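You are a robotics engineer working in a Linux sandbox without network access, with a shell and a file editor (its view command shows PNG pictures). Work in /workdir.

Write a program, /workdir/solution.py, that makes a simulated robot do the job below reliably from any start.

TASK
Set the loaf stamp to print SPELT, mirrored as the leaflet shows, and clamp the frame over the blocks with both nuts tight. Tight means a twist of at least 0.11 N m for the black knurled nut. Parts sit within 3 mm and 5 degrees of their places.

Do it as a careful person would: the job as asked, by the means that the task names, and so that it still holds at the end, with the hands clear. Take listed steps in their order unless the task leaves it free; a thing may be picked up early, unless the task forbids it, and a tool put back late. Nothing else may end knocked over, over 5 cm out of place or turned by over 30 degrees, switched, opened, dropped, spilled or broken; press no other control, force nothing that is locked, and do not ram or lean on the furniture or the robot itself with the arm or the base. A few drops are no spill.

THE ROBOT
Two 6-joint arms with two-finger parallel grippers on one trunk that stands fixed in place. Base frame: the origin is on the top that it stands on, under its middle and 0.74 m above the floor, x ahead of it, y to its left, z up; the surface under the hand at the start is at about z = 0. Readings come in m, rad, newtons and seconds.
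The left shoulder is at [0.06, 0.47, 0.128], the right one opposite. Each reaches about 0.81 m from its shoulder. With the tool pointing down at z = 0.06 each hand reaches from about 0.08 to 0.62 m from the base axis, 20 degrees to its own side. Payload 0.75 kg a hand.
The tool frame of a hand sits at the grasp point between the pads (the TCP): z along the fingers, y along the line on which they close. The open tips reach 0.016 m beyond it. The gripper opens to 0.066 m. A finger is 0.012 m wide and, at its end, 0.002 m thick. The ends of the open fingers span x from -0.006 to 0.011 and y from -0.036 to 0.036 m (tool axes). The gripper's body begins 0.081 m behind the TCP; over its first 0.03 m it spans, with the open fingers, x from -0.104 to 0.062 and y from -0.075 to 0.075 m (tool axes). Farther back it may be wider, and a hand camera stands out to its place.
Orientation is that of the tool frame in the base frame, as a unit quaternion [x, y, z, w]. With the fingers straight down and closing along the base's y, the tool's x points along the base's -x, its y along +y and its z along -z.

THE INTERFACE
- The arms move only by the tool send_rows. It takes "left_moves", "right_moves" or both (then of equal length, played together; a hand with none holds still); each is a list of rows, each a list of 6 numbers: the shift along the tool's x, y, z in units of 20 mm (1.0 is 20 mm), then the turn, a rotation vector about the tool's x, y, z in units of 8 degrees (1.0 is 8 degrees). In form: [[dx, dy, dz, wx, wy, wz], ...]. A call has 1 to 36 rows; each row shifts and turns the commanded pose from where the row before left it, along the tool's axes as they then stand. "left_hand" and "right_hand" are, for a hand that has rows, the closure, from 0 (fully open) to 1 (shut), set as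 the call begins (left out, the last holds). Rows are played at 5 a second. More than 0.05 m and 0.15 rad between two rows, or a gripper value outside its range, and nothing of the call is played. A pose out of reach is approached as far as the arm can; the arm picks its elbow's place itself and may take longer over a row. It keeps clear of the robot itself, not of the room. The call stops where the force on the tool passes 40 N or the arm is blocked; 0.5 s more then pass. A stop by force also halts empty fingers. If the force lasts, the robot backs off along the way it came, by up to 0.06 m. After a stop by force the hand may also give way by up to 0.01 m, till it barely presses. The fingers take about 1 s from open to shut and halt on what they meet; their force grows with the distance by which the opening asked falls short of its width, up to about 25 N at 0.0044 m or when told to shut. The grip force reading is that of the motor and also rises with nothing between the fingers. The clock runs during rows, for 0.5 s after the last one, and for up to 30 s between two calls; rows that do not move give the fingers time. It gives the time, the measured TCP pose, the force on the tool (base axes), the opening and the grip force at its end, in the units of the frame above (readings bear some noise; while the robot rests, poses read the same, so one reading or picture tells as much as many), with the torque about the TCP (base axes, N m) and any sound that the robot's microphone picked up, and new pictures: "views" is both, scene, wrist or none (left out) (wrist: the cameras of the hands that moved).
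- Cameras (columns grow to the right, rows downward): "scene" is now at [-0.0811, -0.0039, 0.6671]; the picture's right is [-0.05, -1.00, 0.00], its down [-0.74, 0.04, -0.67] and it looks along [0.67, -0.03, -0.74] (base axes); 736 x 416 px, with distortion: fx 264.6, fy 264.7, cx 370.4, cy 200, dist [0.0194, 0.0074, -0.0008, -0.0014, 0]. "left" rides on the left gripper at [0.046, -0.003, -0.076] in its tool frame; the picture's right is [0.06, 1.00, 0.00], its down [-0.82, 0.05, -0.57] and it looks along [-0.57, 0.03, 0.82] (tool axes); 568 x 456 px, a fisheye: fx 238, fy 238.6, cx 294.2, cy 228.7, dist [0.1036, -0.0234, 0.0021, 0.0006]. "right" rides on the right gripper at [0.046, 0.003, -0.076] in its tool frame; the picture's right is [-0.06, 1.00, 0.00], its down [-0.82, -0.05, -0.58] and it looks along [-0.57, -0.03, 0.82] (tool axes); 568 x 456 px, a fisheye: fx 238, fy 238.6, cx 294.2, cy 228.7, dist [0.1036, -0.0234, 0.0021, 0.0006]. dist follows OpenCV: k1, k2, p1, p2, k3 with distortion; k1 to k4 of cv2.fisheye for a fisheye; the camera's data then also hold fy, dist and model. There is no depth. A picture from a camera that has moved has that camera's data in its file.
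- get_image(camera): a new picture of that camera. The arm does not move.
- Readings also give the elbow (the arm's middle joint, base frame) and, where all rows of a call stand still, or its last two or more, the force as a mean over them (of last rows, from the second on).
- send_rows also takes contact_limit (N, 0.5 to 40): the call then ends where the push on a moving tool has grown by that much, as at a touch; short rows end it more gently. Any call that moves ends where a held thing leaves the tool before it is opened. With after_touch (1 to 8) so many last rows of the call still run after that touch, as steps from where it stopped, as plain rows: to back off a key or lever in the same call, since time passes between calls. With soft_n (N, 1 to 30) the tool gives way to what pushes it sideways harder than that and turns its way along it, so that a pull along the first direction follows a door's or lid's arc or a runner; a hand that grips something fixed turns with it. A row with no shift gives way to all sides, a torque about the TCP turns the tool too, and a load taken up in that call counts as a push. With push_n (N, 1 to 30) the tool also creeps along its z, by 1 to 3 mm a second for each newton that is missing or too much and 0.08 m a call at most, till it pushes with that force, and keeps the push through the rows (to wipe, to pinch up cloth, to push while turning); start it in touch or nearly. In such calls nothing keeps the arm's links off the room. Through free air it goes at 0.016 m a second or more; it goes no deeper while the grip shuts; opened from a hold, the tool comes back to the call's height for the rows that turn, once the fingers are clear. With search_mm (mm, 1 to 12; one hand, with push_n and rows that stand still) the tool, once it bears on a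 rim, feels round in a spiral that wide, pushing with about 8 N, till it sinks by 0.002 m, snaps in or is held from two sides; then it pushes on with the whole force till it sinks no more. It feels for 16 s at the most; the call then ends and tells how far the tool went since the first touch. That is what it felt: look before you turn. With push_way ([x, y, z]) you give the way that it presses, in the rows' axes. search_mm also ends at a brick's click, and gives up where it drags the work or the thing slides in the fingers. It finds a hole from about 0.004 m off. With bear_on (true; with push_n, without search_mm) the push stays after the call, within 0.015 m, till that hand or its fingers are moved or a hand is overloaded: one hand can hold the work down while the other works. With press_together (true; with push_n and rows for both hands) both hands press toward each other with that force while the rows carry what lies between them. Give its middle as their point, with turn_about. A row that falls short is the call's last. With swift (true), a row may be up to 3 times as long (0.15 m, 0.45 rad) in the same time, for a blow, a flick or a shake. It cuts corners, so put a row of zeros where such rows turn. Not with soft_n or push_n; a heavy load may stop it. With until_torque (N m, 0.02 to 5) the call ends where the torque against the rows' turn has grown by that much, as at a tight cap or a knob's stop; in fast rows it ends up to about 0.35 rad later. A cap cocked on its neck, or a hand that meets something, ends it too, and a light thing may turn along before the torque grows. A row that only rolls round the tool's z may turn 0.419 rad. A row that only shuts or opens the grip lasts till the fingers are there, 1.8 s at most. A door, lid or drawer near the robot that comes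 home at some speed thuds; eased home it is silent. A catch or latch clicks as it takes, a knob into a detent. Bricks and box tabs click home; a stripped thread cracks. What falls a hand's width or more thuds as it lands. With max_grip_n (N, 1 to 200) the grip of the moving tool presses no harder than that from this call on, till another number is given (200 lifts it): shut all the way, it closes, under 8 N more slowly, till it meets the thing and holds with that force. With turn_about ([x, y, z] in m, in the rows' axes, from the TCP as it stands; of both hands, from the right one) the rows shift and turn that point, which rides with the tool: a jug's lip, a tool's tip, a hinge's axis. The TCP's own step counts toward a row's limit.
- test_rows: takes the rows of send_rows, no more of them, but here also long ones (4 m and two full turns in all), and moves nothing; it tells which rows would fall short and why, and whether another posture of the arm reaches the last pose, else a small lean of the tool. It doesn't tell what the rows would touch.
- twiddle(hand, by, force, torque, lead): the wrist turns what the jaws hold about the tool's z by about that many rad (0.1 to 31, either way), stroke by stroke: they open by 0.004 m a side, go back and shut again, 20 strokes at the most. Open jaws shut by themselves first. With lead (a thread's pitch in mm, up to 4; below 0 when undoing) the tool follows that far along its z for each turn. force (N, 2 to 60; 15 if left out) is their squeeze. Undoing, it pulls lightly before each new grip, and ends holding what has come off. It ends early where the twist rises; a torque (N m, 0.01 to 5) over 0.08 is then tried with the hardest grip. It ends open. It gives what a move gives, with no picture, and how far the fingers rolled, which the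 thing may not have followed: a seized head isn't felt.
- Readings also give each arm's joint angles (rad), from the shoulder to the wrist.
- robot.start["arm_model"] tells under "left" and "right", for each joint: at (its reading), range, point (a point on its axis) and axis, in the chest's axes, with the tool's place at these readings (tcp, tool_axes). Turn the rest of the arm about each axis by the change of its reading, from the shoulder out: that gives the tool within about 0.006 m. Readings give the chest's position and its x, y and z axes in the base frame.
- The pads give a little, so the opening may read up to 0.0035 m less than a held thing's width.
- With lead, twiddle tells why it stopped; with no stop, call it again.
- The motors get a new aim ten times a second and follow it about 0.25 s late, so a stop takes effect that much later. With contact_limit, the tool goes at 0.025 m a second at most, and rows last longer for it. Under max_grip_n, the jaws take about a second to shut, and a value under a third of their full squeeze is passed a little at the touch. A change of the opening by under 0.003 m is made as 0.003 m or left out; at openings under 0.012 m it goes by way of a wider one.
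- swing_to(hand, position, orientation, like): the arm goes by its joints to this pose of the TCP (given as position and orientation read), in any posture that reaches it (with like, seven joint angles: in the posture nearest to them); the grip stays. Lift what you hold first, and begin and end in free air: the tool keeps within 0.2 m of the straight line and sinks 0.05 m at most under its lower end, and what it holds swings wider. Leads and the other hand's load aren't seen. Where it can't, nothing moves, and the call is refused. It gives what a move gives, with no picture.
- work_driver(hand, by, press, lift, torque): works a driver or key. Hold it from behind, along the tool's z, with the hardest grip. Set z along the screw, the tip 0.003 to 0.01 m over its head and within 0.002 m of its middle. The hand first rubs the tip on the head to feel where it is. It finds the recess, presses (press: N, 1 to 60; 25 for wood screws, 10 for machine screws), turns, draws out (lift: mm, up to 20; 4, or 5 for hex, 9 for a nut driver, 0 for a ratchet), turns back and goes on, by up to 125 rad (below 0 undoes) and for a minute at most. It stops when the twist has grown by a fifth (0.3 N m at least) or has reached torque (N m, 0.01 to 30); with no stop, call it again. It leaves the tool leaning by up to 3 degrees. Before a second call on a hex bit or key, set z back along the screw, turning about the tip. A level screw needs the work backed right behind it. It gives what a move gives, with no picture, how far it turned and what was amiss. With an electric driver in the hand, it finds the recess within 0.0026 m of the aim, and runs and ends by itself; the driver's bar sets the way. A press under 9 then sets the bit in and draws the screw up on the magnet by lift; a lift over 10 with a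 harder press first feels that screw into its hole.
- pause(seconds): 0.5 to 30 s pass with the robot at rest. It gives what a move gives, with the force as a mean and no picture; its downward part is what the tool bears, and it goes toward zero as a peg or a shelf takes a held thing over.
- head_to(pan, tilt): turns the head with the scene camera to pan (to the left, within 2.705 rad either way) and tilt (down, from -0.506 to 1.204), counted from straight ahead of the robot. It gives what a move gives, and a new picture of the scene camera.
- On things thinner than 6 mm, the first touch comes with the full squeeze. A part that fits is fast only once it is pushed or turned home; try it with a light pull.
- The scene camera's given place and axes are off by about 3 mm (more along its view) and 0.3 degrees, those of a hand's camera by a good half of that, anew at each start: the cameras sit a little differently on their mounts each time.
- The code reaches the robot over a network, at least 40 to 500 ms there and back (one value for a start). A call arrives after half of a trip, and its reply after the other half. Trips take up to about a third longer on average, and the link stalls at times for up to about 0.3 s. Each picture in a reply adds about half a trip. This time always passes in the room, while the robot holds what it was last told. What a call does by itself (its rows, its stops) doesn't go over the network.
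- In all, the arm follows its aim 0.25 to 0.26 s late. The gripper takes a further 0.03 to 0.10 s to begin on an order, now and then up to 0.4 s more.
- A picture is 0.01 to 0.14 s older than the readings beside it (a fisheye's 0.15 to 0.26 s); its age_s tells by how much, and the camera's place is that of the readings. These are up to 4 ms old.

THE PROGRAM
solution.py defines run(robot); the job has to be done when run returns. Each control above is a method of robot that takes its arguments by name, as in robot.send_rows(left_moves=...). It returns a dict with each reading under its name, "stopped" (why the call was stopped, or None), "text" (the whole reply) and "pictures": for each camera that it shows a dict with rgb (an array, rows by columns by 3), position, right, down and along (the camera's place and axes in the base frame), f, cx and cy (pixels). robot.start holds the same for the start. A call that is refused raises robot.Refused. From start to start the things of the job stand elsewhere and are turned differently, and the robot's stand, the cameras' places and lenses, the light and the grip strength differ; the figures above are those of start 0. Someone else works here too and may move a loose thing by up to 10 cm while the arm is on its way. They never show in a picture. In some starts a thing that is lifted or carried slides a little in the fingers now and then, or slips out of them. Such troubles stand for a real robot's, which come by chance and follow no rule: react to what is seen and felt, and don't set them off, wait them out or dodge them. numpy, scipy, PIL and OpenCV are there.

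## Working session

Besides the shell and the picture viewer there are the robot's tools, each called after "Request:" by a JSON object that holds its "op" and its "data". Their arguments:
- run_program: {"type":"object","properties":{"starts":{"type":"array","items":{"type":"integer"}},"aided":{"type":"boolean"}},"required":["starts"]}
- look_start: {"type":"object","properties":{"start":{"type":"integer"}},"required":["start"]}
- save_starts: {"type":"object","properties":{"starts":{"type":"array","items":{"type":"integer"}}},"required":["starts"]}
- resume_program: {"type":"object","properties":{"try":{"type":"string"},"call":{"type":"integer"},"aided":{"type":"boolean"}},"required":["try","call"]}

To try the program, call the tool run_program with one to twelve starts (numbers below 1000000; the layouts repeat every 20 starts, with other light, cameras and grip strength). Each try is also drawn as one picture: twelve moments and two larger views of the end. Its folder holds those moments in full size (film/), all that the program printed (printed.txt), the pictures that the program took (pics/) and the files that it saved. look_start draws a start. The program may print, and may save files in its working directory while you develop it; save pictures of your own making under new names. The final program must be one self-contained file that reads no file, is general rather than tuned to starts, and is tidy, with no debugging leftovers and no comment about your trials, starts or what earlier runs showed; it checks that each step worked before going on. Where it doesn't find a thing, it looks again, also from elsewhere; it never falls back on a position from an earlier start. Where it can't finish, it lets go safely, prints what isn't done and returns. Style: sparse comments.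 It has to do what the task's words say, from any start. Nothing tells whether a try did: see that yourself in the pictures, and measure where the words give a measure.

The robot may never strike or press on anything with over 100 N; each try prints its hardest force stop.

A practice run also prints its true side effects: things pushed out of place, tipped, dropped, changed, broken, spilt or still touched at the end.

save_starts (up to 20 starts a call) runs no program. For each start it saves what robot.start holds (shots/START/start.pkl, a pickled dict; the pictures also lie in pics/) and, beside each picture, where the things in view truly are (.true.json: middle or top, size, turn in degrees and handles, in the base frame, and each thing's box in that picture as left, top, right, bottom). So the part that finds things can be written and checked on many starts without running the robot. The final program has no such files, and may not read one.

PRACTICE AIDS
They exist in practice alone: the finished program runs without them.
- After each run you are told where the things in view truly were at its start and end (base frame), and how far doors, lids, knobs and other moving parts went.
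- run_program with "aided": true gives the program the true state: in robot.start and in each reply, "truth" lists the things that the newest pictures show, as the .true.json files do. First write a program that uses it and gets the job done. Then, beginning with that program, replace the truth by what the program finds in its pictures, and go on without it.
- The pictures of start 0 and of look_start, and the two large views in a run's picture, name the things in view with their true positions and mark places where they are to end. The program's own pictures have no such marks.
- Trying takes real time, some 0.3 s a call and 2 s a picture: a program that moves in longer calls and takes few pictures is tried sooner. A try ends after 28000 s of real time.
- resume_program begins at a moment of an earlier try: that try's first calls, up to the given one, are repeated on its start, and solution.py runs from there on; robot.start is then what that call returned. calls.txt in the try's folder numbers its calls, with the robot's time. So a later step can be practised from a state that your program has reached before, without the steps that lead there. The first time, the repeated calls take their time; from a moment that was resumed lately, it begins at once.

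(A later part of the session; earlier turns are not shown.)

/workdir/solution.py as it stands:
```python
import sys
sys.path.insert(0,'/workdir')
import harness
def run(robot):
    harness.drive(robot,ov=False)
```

Request:
{"op": "run_program", "data": {"starts": [112,113,114,115,116,117,118,119,120,121,122,123], "aided": true}}

```text
start 112: the program ran to its end; ended at 1207 s after 386 calls; force stops 0; side effects: none; picture: runs/048_start112/film.png
truly, at the start (base frame, m): walnut stamp stock middle [0.379, 0.1, 0.038], turned 92.0 degrees; letter-p block middle [0.31, 0.27, 0.031], turned -90.0 degrees; wheat-ear block middle [0.464, 0.389, 0.031], turned 38.0 degrees; letter-t block middle [0.511, 0.22, 0.03], turned -1.0 degrees; letter-l block middle [0.306, -0.094, 0.03], turned 0.0 degrees; wheat-ear block middle [0.329, -0.274, 0.031], turned -127.0 degrees; letter-s block middle [0.5, -0.139, 0.031], turned 115.0 degrees; letter-e block middle [0.347, 0.419, 0.03], turned -157.0 degrees; keeper frame middle [0.485, 0.04, 0.016], turned -90.0 degrees; black knurled nut middle [0.436, -0.28, 0.019], turned -91.0 degrees; black knurled nut middle [0.496, -0.263, 0.019], turned -72.0 degrees; letter-y block middle [0.39, -0.13, 0.031], turned -94.0 degrees; loaf stamp board middle [0.37, 0.07, 0.006], turned -90.0 degrees; letter-o block middle [0.31, 0.335, 0.031], turned -93.0 degrees; loaf stamp leaflet middle [0.645, -0.17, 0.133], turned -90.0 degrees
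truly, at the end (base frame, m): walnut stamp stock middle [0.379, 0.1, 0.038], turned 91.0 degrees; letter-p block middle [0.378, 0.128, 0.053], turned 91.0 degrees; wheat-ear block middle [0.377, 0.184, 0.053], turned 91.0 degrees; letter-t block middle [0.38, 0.044, 0.052], turned 91.0 degrees; letter-l block middle [0.38, 0.072, 0.052], turned 91.0 degrees; wheat-ear block middle [0.381, 0.016, 0.053], turned 91.0 degrees; letter-s block middle [0.378, 0.156, 0.053], turned 91.0 degrees; letter-e block middle [0.379, 0.1, 0.052], turned 91.0 degrees; keeper frame middle [0.379, 0.1, 0.048], turned -89.0 degrees; black knurled nut middle [0.382, -0.016, 0.058], turned -107.0 degrees; black knurled nut middle [0.376, 0.216, 0.058], turned -92.0 degrees; letter-o block middle [0.31, 0.335, 0.031], turned -93.0 degrees; letter-y block middle [0.39, -0.13, 0.031], turned -94.0 degrees; loaf stamp board middle [0.37, 0.07, 0.006], turned -90.0 degrees; napkin middle [0.548, -0.566, 0.026], its own corners [[0.475, -0.494, 0.001], [0.531, -0.617, 0.001], [0.5, -0.658, 0.01], [0.69, -0.5, 0.003]], 23% lying open; dark trug handle middle [0.425, 0.69, 0.008], turned -90.0 degrees
The stamp is set and clamped.
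calls 386 t 1206.6 cpu 60 10:30 9:49 8:63 7:90 6:104 5:118 4:140 3:152 2:168 1:274 0:385

start 113: the program ran to its end; ended at 1190 s after 341 calls; force stops 0; side effects: none; picture: runs/048_start113/film.png
truly, at the start (base frame, m): walnut stamp stock middle [0.365, 0.07, 0.038], turned -90.0 degrees; letter-p block middle [0.323, 0.247, 0.031], turned -121.0 degrees; wheat-ear block middle [0.399, 0.397, 0.031], turned -12.0 degrees; letter-t block middle [0.466, 0.386, 0.03], turned 88.0 degrees; letter-l block middle [0.31, -0.142, 0.03], turned -132.0 degrees; wheat-ear block middle [0.31, -0.195, 0.031], turned 88.0 degrees; letter-s block middle [0.355, -0.271, 0.031], turned -39.0 degrees; letter-e block middle [0.432, 0.333, 0.03], turned -116.0 degrees; keeper frame middle [0.485, 0.04, 0.016], turned -90.0 degrees; black knurled nut middle [0.419, -0.301, 0.019], turned 141.0 degrees; black knurled nut middle [0.463, -0.128, 0.019], turned -60.0 degrees; letter-y block middle [0.39, -0.13, 0.031], turned -94.0 degrees; loaf stamp board middle [0.37, 0.07, 0.006], turned -90.0 degrees; letter-o block middle [0.31, 0.335, 0.031], turned -93.0 degrees; loaf stamp leaflet middle [0.645, -0.17, 0.133], turned -90.0 degrees
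truly, at the end (base frame, m): walnut stamp stock middle [0.366, 0.072, 0.038], turned -90.0 degrees; letter-p block middle [0.366, 0.043, 0.053], turned -90.0 degrees; wheat-ear block middle [0.366, 0.155, 0.053], turned -90.0 degrees; letter-t block middle [0.366, 0.127, 0.052], turned -90.0 degrees; letter-l block middle [0.366, 0.099, 0.052], turned -90.0 degrees; wheat-ear block middle [0.367, -0.012, 0.053], turned -90.0 degrees; letter-s block middle [0.367, 0.016, 0.053], turned -90.0 degrees; letter-e block middle [0.366, 0.072, 0.052], turned -90.0 degrees; keeper frame middle [0.365, 0.072, 0.048], turned -90.0 degrees; black knurled nut middle [0.366, 0.188, 0.058], turned 120.0 degrees; black knurled nut middle [0.367, -0.044, 0.058], turned -78.0 degrees; letter-o block middle [0.31, 0.335, 0.031], turned -93.0 degrees; letter-y block middle [0.39, -0.13, 0.031], turned -94.0 degrees; loaf stamp board middle [0.37, 0.07, 0.006], turned -90.0 degrees; napkin middle [0.548, -0.566, 0.026], its own corners [[0.475, -0.494, 0.001], [0.531, -0.617, 0.001], [0.5, -0.658, 0.01], [0.69, -0.5, 0.003]], 23% lying open; dark trug handle middle [0.425, 0.69, 0.008], turned -90.0 degrees
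The stamp is set and clamped.
calls 341 t 1189.9 cpu 57 10:30 9:41 8:53 7:69 6:83 5:94 4:117 3:128 2:146 1:243 0:340

start 114: the program ran to its end; ended at 1122 s after 388 calls; force stops 0; side effects: none; picture: runs/048_start114/film.png
truly, at the start (base frame, m): walnut stamp stock middle [0.33, 0.156, 0.038], turned 96.0 degrees; letter-p block middle [0.31, 0.37, 0.031], turned -90.0 degrees; wheat-ear block middle [0.435, 0.378, 0.031], turned -38.0 degrees; letter-t block middle [0.456, 0.308, 0.03], turned -16.0 degrees; letter-l block middle [0.31, -0.03, 0.03], turned -88.0 degrees; wheat-ear block middle [0.31, -0.095, 0.031], turned 88.0 degrees; letter-s block middle [0.41, -0.155, 0.031], turned -101.0 degrees; letter-e block middle [0.508, 0.357, 0.03], turned 98.0 degrees; keeper frame middle [0.485, 0.14, 0.016], turned -90.0 degrees; black knurled nut middle [0.493, -0.167, 0.019], turned 165.0 degrees; black knurled nut middle [0.474, -0.064, 0.019], turned -67.0 degrees; letter-y block middle [0.39, -0.03, 0.031], turned -94.0 degrees; loaf stamp board middle [0.37, 0.17, 0.006], turned -90.0 degrees; letter-o block middle [0.31, 0.435, 0.031], turned -93.0 degrees; loaf stamp leaflet middle [0.645, -0.07, 0.133], turned -90.0 degrees
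truly, at the end (base frame, m): walnut stamp stock middle [0.33, 0.157, 0.038], turned 95.0 degrees; letter-p block middle [0.327, 0.184, 0.053], turned 95.0 degrees; wheat-ear block middle [0.322, 0.24, 0.053], turned 95.0 degrees; letter-t block middle [0.335, 0.101, 0.052], turned 95.0 degrees; letter-l block middle [0.332, 0.128, 0.052], turned 95.0 degrees; wheat-ear block middle [0.338, 0.073, 0.053], turned 95.0 degrees; letter-s block middle [0.325, 0.212, 0.053], turned -85.0 degrees; letter-e block middle [0.329, 0.157, 0.052], turned 95.0 degrees; keeper frame middle [0.33, 0.157, 0.048], turned -84.0 degrees; black knurled nut middle [0.341, 0.041, 0.058], turned 151.0 degrees; black knurled nut middle [0.319, 0.272, 0.058], turned -94.0 degrees; letter-o block middle [0.31, 0.435, 0.031], turned -93.0 degrees; loaf stamp board middle [0.37, 0.17, 0.006], turned -90.0 degrees; napkin middle [0.548, -0.466, 0.026], its own corners [[0.475, -0.394, 0.001], [0.531, -0.517, 0.001], [0.5, -0.558, 0.01], [0.69, -0.4, 0.003]], 23% lying open; letter-y block middle [0.39, -0.03, 0.031], turned -94.0 degrees
The stamp is set and clamped.
calls 388 t 1121.5 cpu 58 10:28 9:45 8:61 7:87 6:100 5:118 4:130 3:144 2:162 1:270 0:387

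start 115: the program ran to its end; ended at 1238 s after 386 calls; force stops 0; side effects: none; picture: runs/048_start115/film.png
truly, at the start (base frame, m): walnut stamp stock middle [0.365, -0.03, 0.038], turned -90.0 degrees; letter-p block middle [0.31, 0.17, 0.031], turned -90.0 degrees; wheat-ear block middle [0.489, 0.28, 0.031], turned 61.0 degrees; letter-t block middle [0.421, 0.201, 0.03], turned 67.0 degrees; letter-l block middle [0.31, -0.23, 0.03], turned -88.0 degrees; wheat-ear block middle [0.31, -0.295, 0.031], turned 88.0 degrees; letter-s block middle [0.371, -0.365, 0.031], turned -111.0 degrees; letter-e block middle [0.569, 0.217, 0.012], turned -152.0 degrees; keeper frame middle [0.485, -0.06, 0.016], turned -90.0 degrees; black knurled nut middle [0.391, -0.275, 0.019], turned -3.0 degrees; black knurled nut middle [0.454, -0.339, 0.019], turned 163.0 degrees; letter-y block middle [0.39, -0.23, 0.031], turned -94.0 degrees; loaf stamp board middle [0.37, -0.03, 0.006], turned -90.0 degrees; letter-o block middle [0.31, 0.235, 0.031], turned -93.0 degrees; loaf stamp leaflet middle [0.645, -0.27, 0.133], turned -90.0 degrees
truly, at the end (base frame, m): walnut stamp stock middle [0.364, -0.029, 0.038], turned -90.0 degrees; letter-p block middle [0.364, -0.057, 0.053], turned -91.0 degrees; wheat-ear block middle [0.365, 0.054, 0.053], turned -90.0 degrees; letter-t block middle [0.365, 0.027, 0.052], turned -90.0 degrees; letter-l block middle [0.365, -0.001, 0.052], turned -90.0 degrees; wheat-ear block middle [0.363, -0.113, 0.053], turned -90.0 degrees; letter-s block middle [0.364, -0.085, 0.053], turned -90.0 degrees; letter-e block middle [0.364, -0.029, 0.052], turned -90.0 degrees; keeper frame middle [0.364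, -0.028, 0.048], turned -90.0 degrees; black knurled nut middle [0.363, -0.145, 0.058], turned -23.0 degrees; black knurled nut middle [0.365, 0.087, 0.058], turned 148.0 degrees; letter-o block middle [0.31, 0.235, 0.031], turned -93.0 degrees; letter-y block middle [0.39, -0.23, 0.031], turned -94.0 degrees; dark trug handle middle [0.425, 0.59, 0.008], turned -90.0 degrees; loaf stamp leaflet middle [0.645, -0.27, 0.133], turned -90.0 degrees; loaf stamp board middle [0.37, -0.03, 0.006], turned -90.0 degrees
The stamp is set and clamped.
calls 386 t 1237.8 cpu 92 10:28 9:42 8:55 7:66 6:79 5:137 4:151 3:166 2:187 1:282 0:385

start 116: the program ran to its end; ended at 1129 s after 376 calls; force stops 0; side effects: none; picture: runs/048_start116/film.png
truly, at the start (base frame, m): walnut stamp stock middle [0.365, 0.12, 0.038], turned -90.0 degrees; letter-p block middle [0.31, 0.32, 0.031], turned -90.0 degrees; wheat-ear block middle [0.521, 0.404, 0.031], turned 136.0 degrees; letter-t block middle [0.392, 0.418, 0.03], turned 50.0 degrees; letter-l block middle [0.327, -0.05, 0.03], turned -91.0 degrees; wheat-ear block middle [0.31, -0.145, 0.031], turned 88.0 degrees; letter-s block middle [0.366, -0.244, 0.031], turned 17.0 degrees; letter-e block middle [0.491, 0.279, 0.03], turned 16.0 degrees; keeper frame middle [0.485, 0.09, 0.016], turned -90.0 degrees; black knurled nut middle [0.509, -0.141, 0.019], turned 37.0 degrees; black knurled nut middle [0.451, -0.173, 0.019], turned -62.0 degrees; letter-y block middle [0.39, -0.08, 0.031], turned -94.0 degrees; loaf stamp board middle [0.37, 0.12, 0.006], turned -90.0 degrees; letter-o block middle [0.31, 0.385, 0.031], turned -93.0 degrees; loaf stamp leaflet middle [0.645, -0.12, 0.133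], turned -90.0 degrees
truly, at the end (base frame, m): walnut stamp stock middle [0.365, 0.121, 0.038], turned -90.0 degrees; letter-p block middle [0.365, 0.093, 0.053], turned -90.0 degrees; wheat-ear block middle [0.365, 0.205, 0.053], turned -90.0 degrees; letter-t block middle [0.365, 0.177, 0.052], turned -90.0 degrees; letter-l block middle [0.365, 0.149, 0.052], turned -90.0 degrees; wheat-ear block middle [0.365, 0.037, 0.053], turned -90.0 degrees; letter-s block middle [0.365, 0.065, 0.053], turned 90.0 degrees; letter-e block middle [0.365, 0.121, 0.052], turned -90.0 degrees; keeper frame middle [0.365, 0.121, 0.048], turned -90.0 degrees; black knurled nut middle [0.366, 0.237, 0.058], turned 128.0 degrees; black knurled nut middle [0.365, 0.005, 0.058], turned -97.0 degrees; letter-o block middle [0.31, 0.385, 0.031], turned -93.0 degrees; loaf stamp board middle [0.37, 0.12, 0.006], turned -90.0 degrees; letter-y block middle [0.39, -0.08, 0.031], turned -94.0 degrees; napkin middle [0.548, -0.516, 0.026], its own corners [[0.475, -0.444, 0.001], [0.531, -0.568, 0.001], [0.5, -0.609, 0.01], [0.69, -0.45, 0.003]], 23% lying open; dark trug handle middle [0.425, 0.74, 0.008], turned -90.0 degrees
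the nut is not where it was
The stamp is set and clamped.
calls 376 t 1128.9 cpu 57 10:28 9:42 8:54 7:73 6:87 5:100 4:119 3:135 2:149 1:268 0:375

start 117: the program ran to its end; ended at 1070 s after 348 calls; force stops 0; side effects: none; picture: runs/048_start117/film.png
truly, at the start (base frame, m): walnut stamp stock middle [0.365, 0.07, 0.038], turned -90.0 degrees; letter-p block middle [0.31, 0.27, 0.031], turned -90.0 degrees; wheat-ear block middle [0.536, 0.253, 0.031], turned 117.0 degrees; letter-t block middle [0.37, 0.267, 0.03], turned 83.0 degrees; letter-l block middle [0.31, -0.13, 0.03], turned -88.0 degrees; wheat-ear block middle [0.307, -0.256, 0.031], turned -143.0 degrees; letter-s block middle [0.458, -0.132, 0.031], turned -162.0 degrees; letter-e block middle [0.45, 0.3, 0.03], turned 125.0 degrees; keeper frame middle [0.485, 0.04, 0.016], turned -90.0 degrees; black knurled nut middle [0.414, -0.246, 0.019], turned 53.0 degrees; black knurled nut middle [0.509, -0.178, 0.019], turned 148.0 degrees; letter-y block middle [0.39, -0.13, 0.031], turned -94.0 degrees; loaf stamp board middle [0.37, 0.07, 0.006], turned -90.0 degrees; letter-o block middle [0.31, 0.335, 0.031], turned -93.0 degrees; loaf stamp leaflet middle [0.645, -0.17, 0.133], turned -90.0 degrees
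truly, at the end (base frame, m): walnut stamp stock middle [0.366, 0.071, 0.038], turned -90.0 degrees; letter-p block middle [0.366, 0.043, 0.053], turned -90.0 degrees; wheat-ear block middle [0.366, 0.154, 0.053], turned -90.0 degrees; letter-t block middle [0.366, 0.126, 0.052], turned -90.0 degrees; letter-l block middle [0.366, 0.098, 0.052], turned -90.0 degrees; wheat-ear block middle [0.365, -0.013, 0.053], turned -91.0 degrees; letter-s block middle [0.365, 0.015, 0.053], turned -90.0 degrees; letter-e block middle [0.366, 0.07, 0.052], turned -90.0 degrees; keeper frame middle [0.366, 0.07, 0.048], turned -90.0 degrees; black knurled nut middle [0.367, 0.187, 0.058], turned 34.0 degrees; black knurled nut middle [0.365, -0.045, 0.058], turned 129.0 degrees; letter-o block middle [0.31, 0.335, 0.031], turned -93.0 degrees; letter-y block middle [0.39, -0.13, 0.031], turned -94.0 degrees; loaf stamp board middle [0.37, 0.07, 0.006], turned -90.0 degrees; napkin middle [0.548, -0.566, 0.026], its own corners [[0.475, -0.494, 0.001], [0.531, -0.618, 0.001], [0.5, -0.659, 0.01], [0.69, -0.5, 0.003]], 23% lying open; dark trug handle middle [0.425, 0.69, 0.008], turned -90.0 degrees
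the block is not where it was
The stamp is set and clamped.
calls 348 t 1069.8 cpu 57 10:30 9:43 8:60 7:75 6:87 5:98 4:121 3:133 2:148 1:244 0:347

start 118: the program ran to its end; ended at 1046 s after 347 calls; force stops 0; side effects: none; picture: runs/048_start118/film.png
truly, at the start (base frame, m): walnut stamp stock middle [0.348, 0.153, 0.038], turned 92.0 degrees; letter-p block middle [0.31, 0.32, 0.031], turned -90.0 degrees; wheat-ear block middle [0.443, 0.371, 0.031], turned 20.0 degrees; letter-t block middle [0.481, 0.434, 0.03], turned -19.0 degrees; letter-l block middle [0.31, -0.08, 0.03], turned -88.0 degrees; wheat-ear block middle [0.324, -0.147, 0.031], turned 94.0 degrees; letter-s block middle [0.434, -0.251, 0.031], turned -168.0 degrees; letter-e block middle [0.506, 0.303, 0.03], turned 139.0 degrees; keeper frame middle [0.485, 0.09, 0.016], turned -90.0 degrees; black knurled nut middle [0.477, -0.134, 0.019], turned -163.0 degrees; black knurled nut middle [0.365, -0.021, 0.019], turned -122.0 degrees; letter-y block middle [0.39, -0.08, 0.031], turned -94.0 degrees; loaf stamp board middle [0.37, 0.12, 0.006], turned -90.0 degrees; loaf stamp leaflet middle [0.645, -0.12, 0.133], turned -90.0 degrees; letter-o block middle [0.31, 0.385, 0.031], turned -93.0 degrees
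truly, at the end (base frame, m): walnut stamp stock middle [0.348, 0.152, 0.038], turned 91.0 degrees; letter-p block middle [0.347, 0.18, 0.053], turned 91.0 degrees; wheat-ear block middle [0.346, 0.236, 0.053], turned 91.0 degrees; letter-t block middle [0.349, 0.096, 0.052], turned 91.0 degrees; letter-l block middle [0.349, 0.124, 0.052], turned 91.0 degrees; wheat-ear block middle [0.35, 0.069, 0.053], turned 91.0 degrees; letter-s block middle [0.346, 0.208, 0.053], turned 91.0 degrees; letter-e block middle [0.348, 0.152, 0.052], turned 92.0 degrees; keeper frame middle [0.348, 0.152, 0.048], turned -88.0 degrees; black knurled nut middle [0.351, 0.036, 0.058], turned 180.0 degrees; black knurled nut middle [0.345, 0.268, 0.058], turned -138.0 degrees; letter-o block middle [0.31, 0.385, 0.031], turned -93.0 degrees; loaf stamp board middle [0.37, 0.12, 0.006], turned -90.0 degrees; napkin middle [0.548, -0.516, 0.026], its own corners [[0.475, -0.444, 0.001], [0.531, -0.567, 0.001], [0.5, -0.608, 0.01], [0.69, -0.45, 0.003]], 23% lying open; letter-y block middle [0.39, -0.08, 0.031], turned -94.0 degrees; dark trug handle middle [0.425, 0.74, 0.008], turned -90.0 degrees
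The stamp is set and clamped.
calls 347 t 1046.2 cpu 58 10:30 9:44 8:55 7:76 6:85 5:95 4:107 3:119 2:134 1:236 0:346

start 119: the program ran to its end; ended at 1048 s after 344 calls; force stops 0; side effects: none; picture: runs/048_start119/film.png
truly, at the start (base frame, m): walnut stamp stock middle [0.365, 0.07, 0.038], turned -90.0 degrees; letter-p block middle [0.326, 0.257, 0.031], turned -163.0 degrees; wheat-ear block middle [0.475, 0.372, 0.031], turned 166.0 degrees; letter-t block middle [0.397, 0.278, 0.03], turned -113.0 degrees; letter-l block middle [0.317, -0.108, 0.03], turned 65.0 degrees; wheat-ear block middle [0.321, -0.198, 0.031], turned 104.0 degrees; letter-s block middle [0.503, -0.151, 0.031], turned -94.0 degrees; letter-e block middle [0.38, 0.365, 0.03], turned -4.0 degrees; keeper frame middle [0.485, 0.04, 0.016], turned -90.0 degrees; black knurled nut middle [0.475, -0.207, 0.019], turned 166.0 degrees; black knurled nut middle [0.401, -0.299, 0.019], turned -66.0 degrees; letter-y block middle [0.39, -0.13, 0.031], turned -94.0 degrees; loaf stamp board middle [0.37, 0.07, 0.006], turned -90.0 degrees; letter-o block middle [0.31, 0.335, 0.031], turned -93.0 degrees; loaf stamp leaflet middle [0.645, -0.17, 0.133], turned -90.0 degrees
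truly, at the end (base frame, m): walnut stamp stock middle [0.366, 0.07, 0.038], turned -90.0 degrees; letter-p block middle [0.365, 0.041, 0.053], turned -90.0 degrees; wheat-ear block middle [0.366, 0.153, 0.053], turned -90.0 degrees; letter-t block middle [0.366, 0.125, 0.052], turned -90.0 degrees; letter-l block middle [0.366, 0.097, 0.052], turned -91.0 degrees; wheat-ear block middle [0.365, -0.014, 0.053], turned -91.0 degrees; letter-s block middle [0.365, 0.013, 0.053], turned -90.0 degrees; letter-e block middle [0.366, 0.069, 0.052], turned -90.0 degrees; keeper frame middle [0.366, 0.07, 0.048], turned -91.0 degrees; black knurled nut middle [0.365, -0.046, 0.058], turned 146.0 degrees; black knurled nut middle [0.367, 0.186, 0.058], turned -87.0 degrees; letter-o block middle [0.31, 0.335, 0.031], turned -93.0 degrees; letter-y block middle [0.39, -0.13, 0.031], turned -94.0 degrees; loaf stamp board middle [0.37, 0.07, 0.006], turned -90.0 degrees; napkin middle [0.548, -0.566, 0.026], its own corners [[0.475, -0.494, 0.001], [0.531, -0.618, 0.001], [0.5, -0.659, 0.01], [0.69, -0.5, 0.003]], 23% lying open; dark trug handle middle [0.425, 0.69, 0.008], turned -90.0 degrees
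the fingers missed the block
The stamp is set and clamped.
calls 344 t 1048.1 cpu 57 10:30 9:52 8:63 7:75 6:87 5:98 4:121 3:135 2:149 1:242 0:343

start 120: the program ran to its end; ended at 1224 s after 399 calls; force stops 0; side effects: none; picture: runs/048_start120/film.png
truly, at the start (base frame, m): walnut stamp stock middle [0.365, 0.07, 0.038], turned -90.0 degrees; letter-p block middle [0.324, 0.268, 0.031], turned 93.0 degrees; wheat-ear block middle [0.557, 0.279, 0.025], turned 88.0 degrees; letter-t block middle [0.524, 0.333, 0.03], turned 144.0 degrees; letter-l block middle [0.31, -0.13, 0.03], turned -88.0 degrees; wheat-ear block middle [0.31, -0.195, 0.031], turned 88.0 degrees; letter-s block middle [0.422, -0.228, 0.031], turned 9.0 degrees; letter-e block middle [0.444, 0.222, 0.03], turned 93.0 degrees; keeper frame middle [0.504, 0.057, 0.016], turned -91.0 degrees; black knurled nut middle [0.344, -0.273, 0.019], turned -132.0 degrees; black knurled nut middle [0.449, -0.152, 0.019], turned 109.0 degrees; letter-y block middle [0.39, -0.13, 0.031], turned -94.0 degrees; loaf stamp board middle [0.37, 0.07, 0.006], turned -90.0 degrees; letter-o block middle [0.31, 0.335, 0.031], turned -93.0 degrees; loaf stamp leaflet middle [0.645, -0.17, 0.133], turned -90.0 degrees
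truly, at the end (base frame, m): walnut stamp stock middle [0.366, 0.072, 0.038], turned -90.0 degrees; letter-p block middle [0.366, 0.043, 0.053], turned -90.0 degrees; wheat-ear block middle [0.366, 0.156, 0.053], turned -90.0 degrees; letter-t block middle [0.366, 0.128, 0.052], turned -90.0 degrees; letter-l block middle [0.366, 0.1, 0.052], turned -90.0 degrees; wheat-ear block middle [0.367, -0.012, 0.053], turned -90.0 degrees; letter-s block middle [0.367, 0.016, 0.053], turned 90.0 degrees; letter-e block middle [0.366, 0.072, 0.052], turned -90.0 degrees; keeper frame middle [0.367, 0.071, 0.048], turned -90.0 degrees; black knurled nut middle [0.366, 0.188, 0.058], turned -155.0 degrees; black knurled nut middle [0.366, -0.044, 0.058], turned 93.0 degrees; letter-o block middle [0.31, 0.335, 0.031], turned -93.0 degrees; letter-y block middle [0.39, -0.13, 0.031], turned -94.0 degrees; loaf stamp board middle [0.37, 0.07, 0.006], turned -90.0 degrees; napkin middle [0.548, -0.566, 0.026], its own corners [[0.475, -0.494, 0.001], [0.531, -0.618, 0.001], [0.5, -0.659, 0.01], [0.69, -0.5, 0.003]], 23% lying open; dark trug handle middle [0.425, 0.69, 0.008], turned -90.0 degrees
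the block is not where it was
The stamp is set and clamped.
calls 399 t 1223.7 cpu 81 10:30 9:69 8:83 7:94 6:108 5:121 4:145 3:163 2:183 1:289 0:398

start 121: the program ran to its end; ended at 1144 s after 388 calls; force stops 0; side effects: none; picture: runs/048_start121/film.png
truly, at the start (base frame, m): walnut stamp stock middle [0.365, 0.07, 0.038], turned -90.0 degrees; letter-p block middle [0.329, 0.276, 0.031], turned 24.0 degrees; wheat-ear block middle [0.445, 0.24, 0.031], turned -41.0 degrees; letter-t block middle [0.539, 0.273, 0.03], turned 81.0 degrees; letter-l block middle [0.326, -0.14, 0.03], turned -66.0 degrees; wheat-ear block middle [0.319, -0.239, 0.031], turned -97.0 degrees; letter-s block middle [0.432, -0.238, 0.031], turned -38.0 degrees; letter-e block middle [0.381, 0.387, 0.03], turned 3.0 degrees; keeper frame middle [0.478, 0.071, 0.016], turned 92.0 degrees; black knurled nut middle [0.475, -0.142, 0.019], turned -90.0 degrees; black knurled nut middle [0.487, -0.096, 0.019], turned -172.0 degrees; letter-y block middle [0.39, -0.13, 0.031], turned -94.0 degrees; loaf stamp board middle [0.37, 0.07, 0.006], turned -90.0 degrees; letter-o block middle [0.31, 0.335, 0.031], turned -93.0 degrees; loaf stamp leaflet middle [0.645, -0.17, 0.133], turned -90.0 degrees
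truly, at the end (base frame, m): walnut stamp stock middle [0.366, 0.07, 0.038], turned -91.0 degrees; letter-p block middle [0.366, 0.042, 0.053], turned -91.0 degrees; wheat-ear block middle [0.367, 0.154, 0.053], turned -90.0 degrees; letter-t block middle [0.367, 0.126, 0.052], turned -91.0 degrees; letter-l block middle [0.367, 0.098, 0.052], turned -91.0 degrees; wheat-ear block middle [0.365, -0.014, 0.053], turned -91.0 degrees; letter-s block middle [0.365, 0.014, 0.053], turned -91.0 degrees; letter-e block middle [0.366, 0.07, 0.052], turned -91.0 degrees; keeper frame middle [0.366, 0.07, 0.048], turned 89.0 degrees; black knurled nut middle [0.367, 0.186, 0.058], turned -163.0 degrees; black knurled nut middle [0.364, -0.046, 0.058], turned 174.0 degrees; letter-o block middle [0.31, 0.335, 0.031], turned -93.0 degrees; letter-y block middle [0.39, -0.13, 0.031], turned -94.0 degrees; loaf stamp board middle [0.37, 0.07, 0.006], turned -90.0 degrees; napkin middle [0.548, -0.566, 0.026], its own corners [[0.475, -0.494, 0.001], [0.531, -0.618, 0.001], [0.5, -0.659, 0.01], [0.69, -0.5, 0.003]], 23% lying open; dark trug handle middle [0.425, 0.69, 0.008], turned -90.0 degrees
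the block is not where it was
The stamp is set and clamped.
calls 388 t 1144.0 cpu 63 10:30 9:43 8:58 7:73 6:89 5:98 4:121 3:143 2:159 1:274 0:387

start 122: the program ran to its end; ended at 1044 s after 359 calls; force stops 0; side effects: none; picture: runs/048_start122/film.png
truly, at the start (base frame, m): walnut stamp stock middle [0.365, 0.07, 0.038], turned -90.0 degrees; letter-p block middle [0.31, 0.27, 0.031], turned -90.0 degrees; wheat-ear block middle [0.516, 0.365, 0.031], turned -67.0 degrees; letter-t block middle [0.442, 0.352, 0.03], turned -73.0 degrees; letter-l block middle [0.31, -0.13, 0.03], turned -88.0 degrees; wheat-ear block middle [0.309, -0.284, 0.031], turned 131.0 degrees; letter-s block middle [0.402, -0.256, 0.031], turned 96.0 degrees; letter-e block middle [0.353, 0.414, 0.03], turned 174.0 degrees; keeper frame middle [0.479, 0.092, 0.016], turned -103.0 degrees; black knurled nut middle [0.439, -0.079, 0.019], turned 12.0 degrees; black knurled nut middle [0.417, -0.191, 0.019], turned 134.0 degrees; letter-y block middle [0.39, -0.13, 0.031], turned -94.0 degrees; loaf stamp board middle [0.37, 0.07, 0.006], turned -90.0 degrees; letter-o block middle [0.31, 0.335, 0.031], turned -93.0 degrees; loaf stamp leaflet middle [0.645, -0.17, 0.133], turned -90.0 degrees
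truly, at the end (base frame, m): walnut stamp stock middle [0.365, 0.07, 0.038], turned -91.0 degrees; letter-p block middle [0.365, 0.042, 0.053], turned -91.0 degrees; wheat-ear block middle [0.367, 0.154, 0.053], turned -91.0 degrees; letter-t block middle [0.367, 0.126, 0.052], turned -91.0 degrees; letter-l block middle [0.366, 0.098, 0.052], turned -91.0 degrees; wheat-ear block middle [0.365, -0.013, 0.053], turned -91.0 degrees; letter-s block middle [0.365, 0.015, 0.053], turned 89.0 degrees; letter-e block middle [0.366, 0.07, 0.052], turned -91.0 degrees; keeper frame middle [0.366, 0.071, 0.048], turned -91.0 degrees; black knurled nut middle [0.364, -0.046, 0.058], turned -68.0 degrees; black knurled nut middle [0.367, 0.186, 0.058], turned 116.0 degrees; letter-o block middle [0.31, 0.335, 0.031], turned -93.0 degrees; letter-y block middle [0.39, -0.13, 0.031], turned -94.0 degrees; loaf stamp board middle [0.37, 0.07, 0.006], turned -90.0 degrees; napkin middle [0.548, -0.566, 0.026], its own corners [[0.475, -0.494, 0.001], [0.531, -0.617, 0.001], [0.5, -0.658, 0.01], [0.69, -0.5, 0.003]], 23% lying open; dark trug handle middle [0.425, 0.69, 0.008], turned -90.0 degrees
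The stamp is set and clamped.
calls 359 t 1044.2 cpu 57 10:28 9:40 8:54 7:69 6:81 5:95 4:117 3:126 2:151 1:254 0:358

start 123: the program ran to its end; ended at 1062 s after 372 calls; force stops 0; side effects: none; picture: runs/048_start123/film.png
truly, at the start (base frame, m): walnut stamp stock middle [0.365, 0.07, 0.038], turned -90.0 degrees; letter-p block middle [0.31, 0.27, 0.031], turned -90.0 degrees; wheat-ear block middle [0.398, 0.241, 0.031], turned 85.0 degrees; letter-t block middle [0.404, 0.363, 0.03], turned 76.0 degrees; letter-l block middle [0.31, -0.13, 0.03], turned -88.0 degrees; wheat-ear block middle [0.318, -0.242, 0.031], turned 170.0 degrees; letter-s block middle [0.418, -0.295, 0.031], turned -25.0 degrees; letter-e block middle [0.441, 0.315, 0.03], turned 83.0 degrees; keeper frame middle [0.49, 0.136, 0.016], turned 96.0 degrees; black knurled nut middle [0.363, -0.185, 0.019], turned 114.0 degrees; black knurled nut middle [0.518, -0.273, 0.019], turned -9.0 degrees; loaf stamp board middle [0.37, 0.07, 0.006], turned -90.0 degrees; letter-y block middle [0.39, -0.13, 0.031], turned -94.0 degrees; letter-o block middle [0.31, 0.335, 0.031], turned -93.0 degrees; loaf stamp leaflet middle [0.645, -0.17, 0.133], turned -90.0 degrees
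truly, at the end (base frame, m): walnut stamp stock middle [0.364, 0.072, 0.038], turned -90.0 degrees; letter-p block middle [0.364, 0.044, 0.053], turned -90.0 degrees; wheat-ear block middle [0.364, 0.155, 0.053], turned -90.0 degrees; letter-t block middle [0.364, 0.128, 0.052], turned -90.0 degrees; letter-l block middle [0.365, 0.1, 0.052], turned -90.0 degrees; wheat-ear block middle [0.364, -0.012, 0.053], turned -89.0 degrees; letter-s block middle [0.365, 0.016, 0.053], turned -90.0 degrees; letter-e block middle [0.365, 0.072, 0.052], turned -90.0 degrees; keeper frame middle [0.365, 0.072, 0.048], turned 90.0 degrees; black knurled nut middle [0.364, -0.044, 0.058], turned 94.0 degrees; black knurled nut middle [0.365, 0.188, 0.058], turned -116.0 degrees; letter-o block middle [0.31, 0.335, 0.031], turned -93.0 degrees; letter-y block middle [0.39, -0.13, 0.031], turned -94.0 degrees; loaf stamp board middle [0.37, 0.07, 0.006], turned -90.0 degrees; napkin middle [0.548, -0.566, 0.026], its own corners [[0.475, -0.494, 0.001], [0.531, -0.618, 0.001], [0.5, -0.659, 0.01], [0.69, -0.5, 0.003]], 23% lying open; dark trug handle middle [0.425, 0.69, 0.008], turned -90.0 degrees
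The stamp is set and clamped.
calls 372 t 1061.9 cpu 56 10:28 9:38 8:55 7:71 6:86 5:97 4:121 3:134 2:152 1:257 0:371
```

```bash
cd /workdir; ls runs/048_start114/pics | head -100 | tr '\n' ' '
```

```text
000_left.json 000_left.png 000_right.json 000_right.png 000_scene.json 000_scene.png 007_scene.json 007_scene.png 008_left.json 008_left.png 010_left.json 010_left.png 011_left.json 011_left.png 013_left.json 013_left.png 015_left.json 015_left.png 017_left.json 017_left.png 019_left.json 019_left.png 020_left.json 020_left.png 024_right.json 024_right.png 026_right.json 026_right.png 027_right.json 027_right.png 029_right.json 029_right.png 030_right.json 030_right.png 032_right.json 032_right.png 034_right.json 034_right.png 035_right.json 035_right.png 039_left.json 039_left.png 041_left.json 041_left.png 042_left.json 042_left.png 044_left.json 044_left.png 045_left.json 045_left.png 050_right.json 050_right.png 056_right.json 056_right.png 059_right.json 059_right.png 067_right.json 067_right.png 071_left.json 071_left.png 082_left.json 082_left.png 083_left.json 083_left.png 086_left.json 086_left.png 089_right.json 089_right.png 100_left.json 100_left.png 108_left.json 108_left.png 110_left.json 110_left.png 117_left.json 117_left.png 118_left.json 118_left.png 126_left.json 126_left.png 128_left.json 128_left.png 132_left.json 132_left.png 133_left.json 133_left.png 141_left.json 141_left.png 144_left.json 144_left.png 152_left.json 152_left.png 153_left.json 153_left.png 159_left.json 159_left.png 161_left.json 161_left.png 165_left.json 165_left.png 
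```

View /workdir/runs/048_start114/film.png

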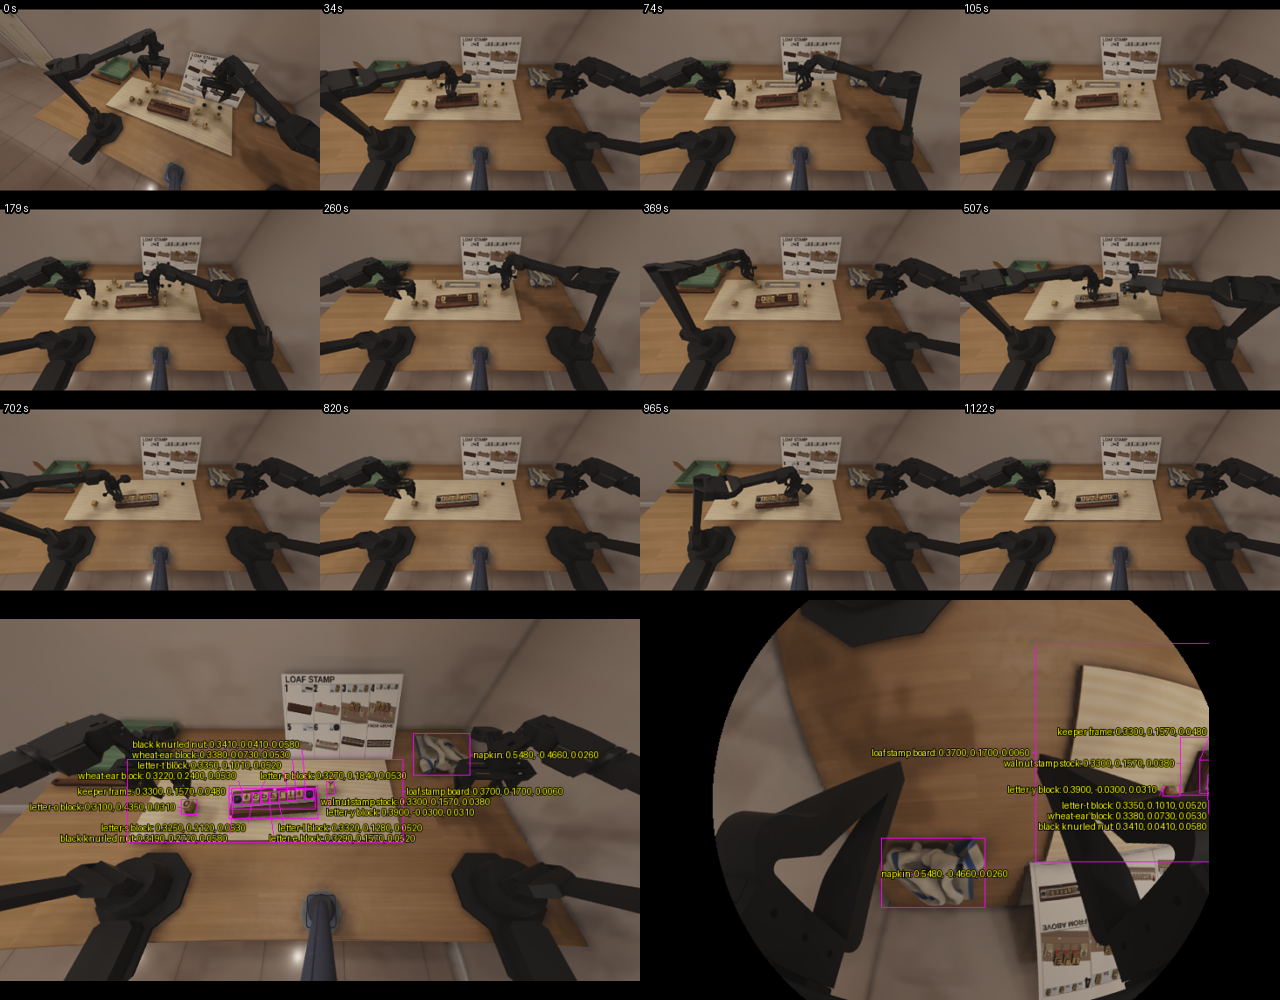

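```bash
cd /workdir && cp good_v4.py solution.py && cmp good_v4.py solution.py && grep -c "dbg\|harness\|open(" solution.py
```

```text
0
```

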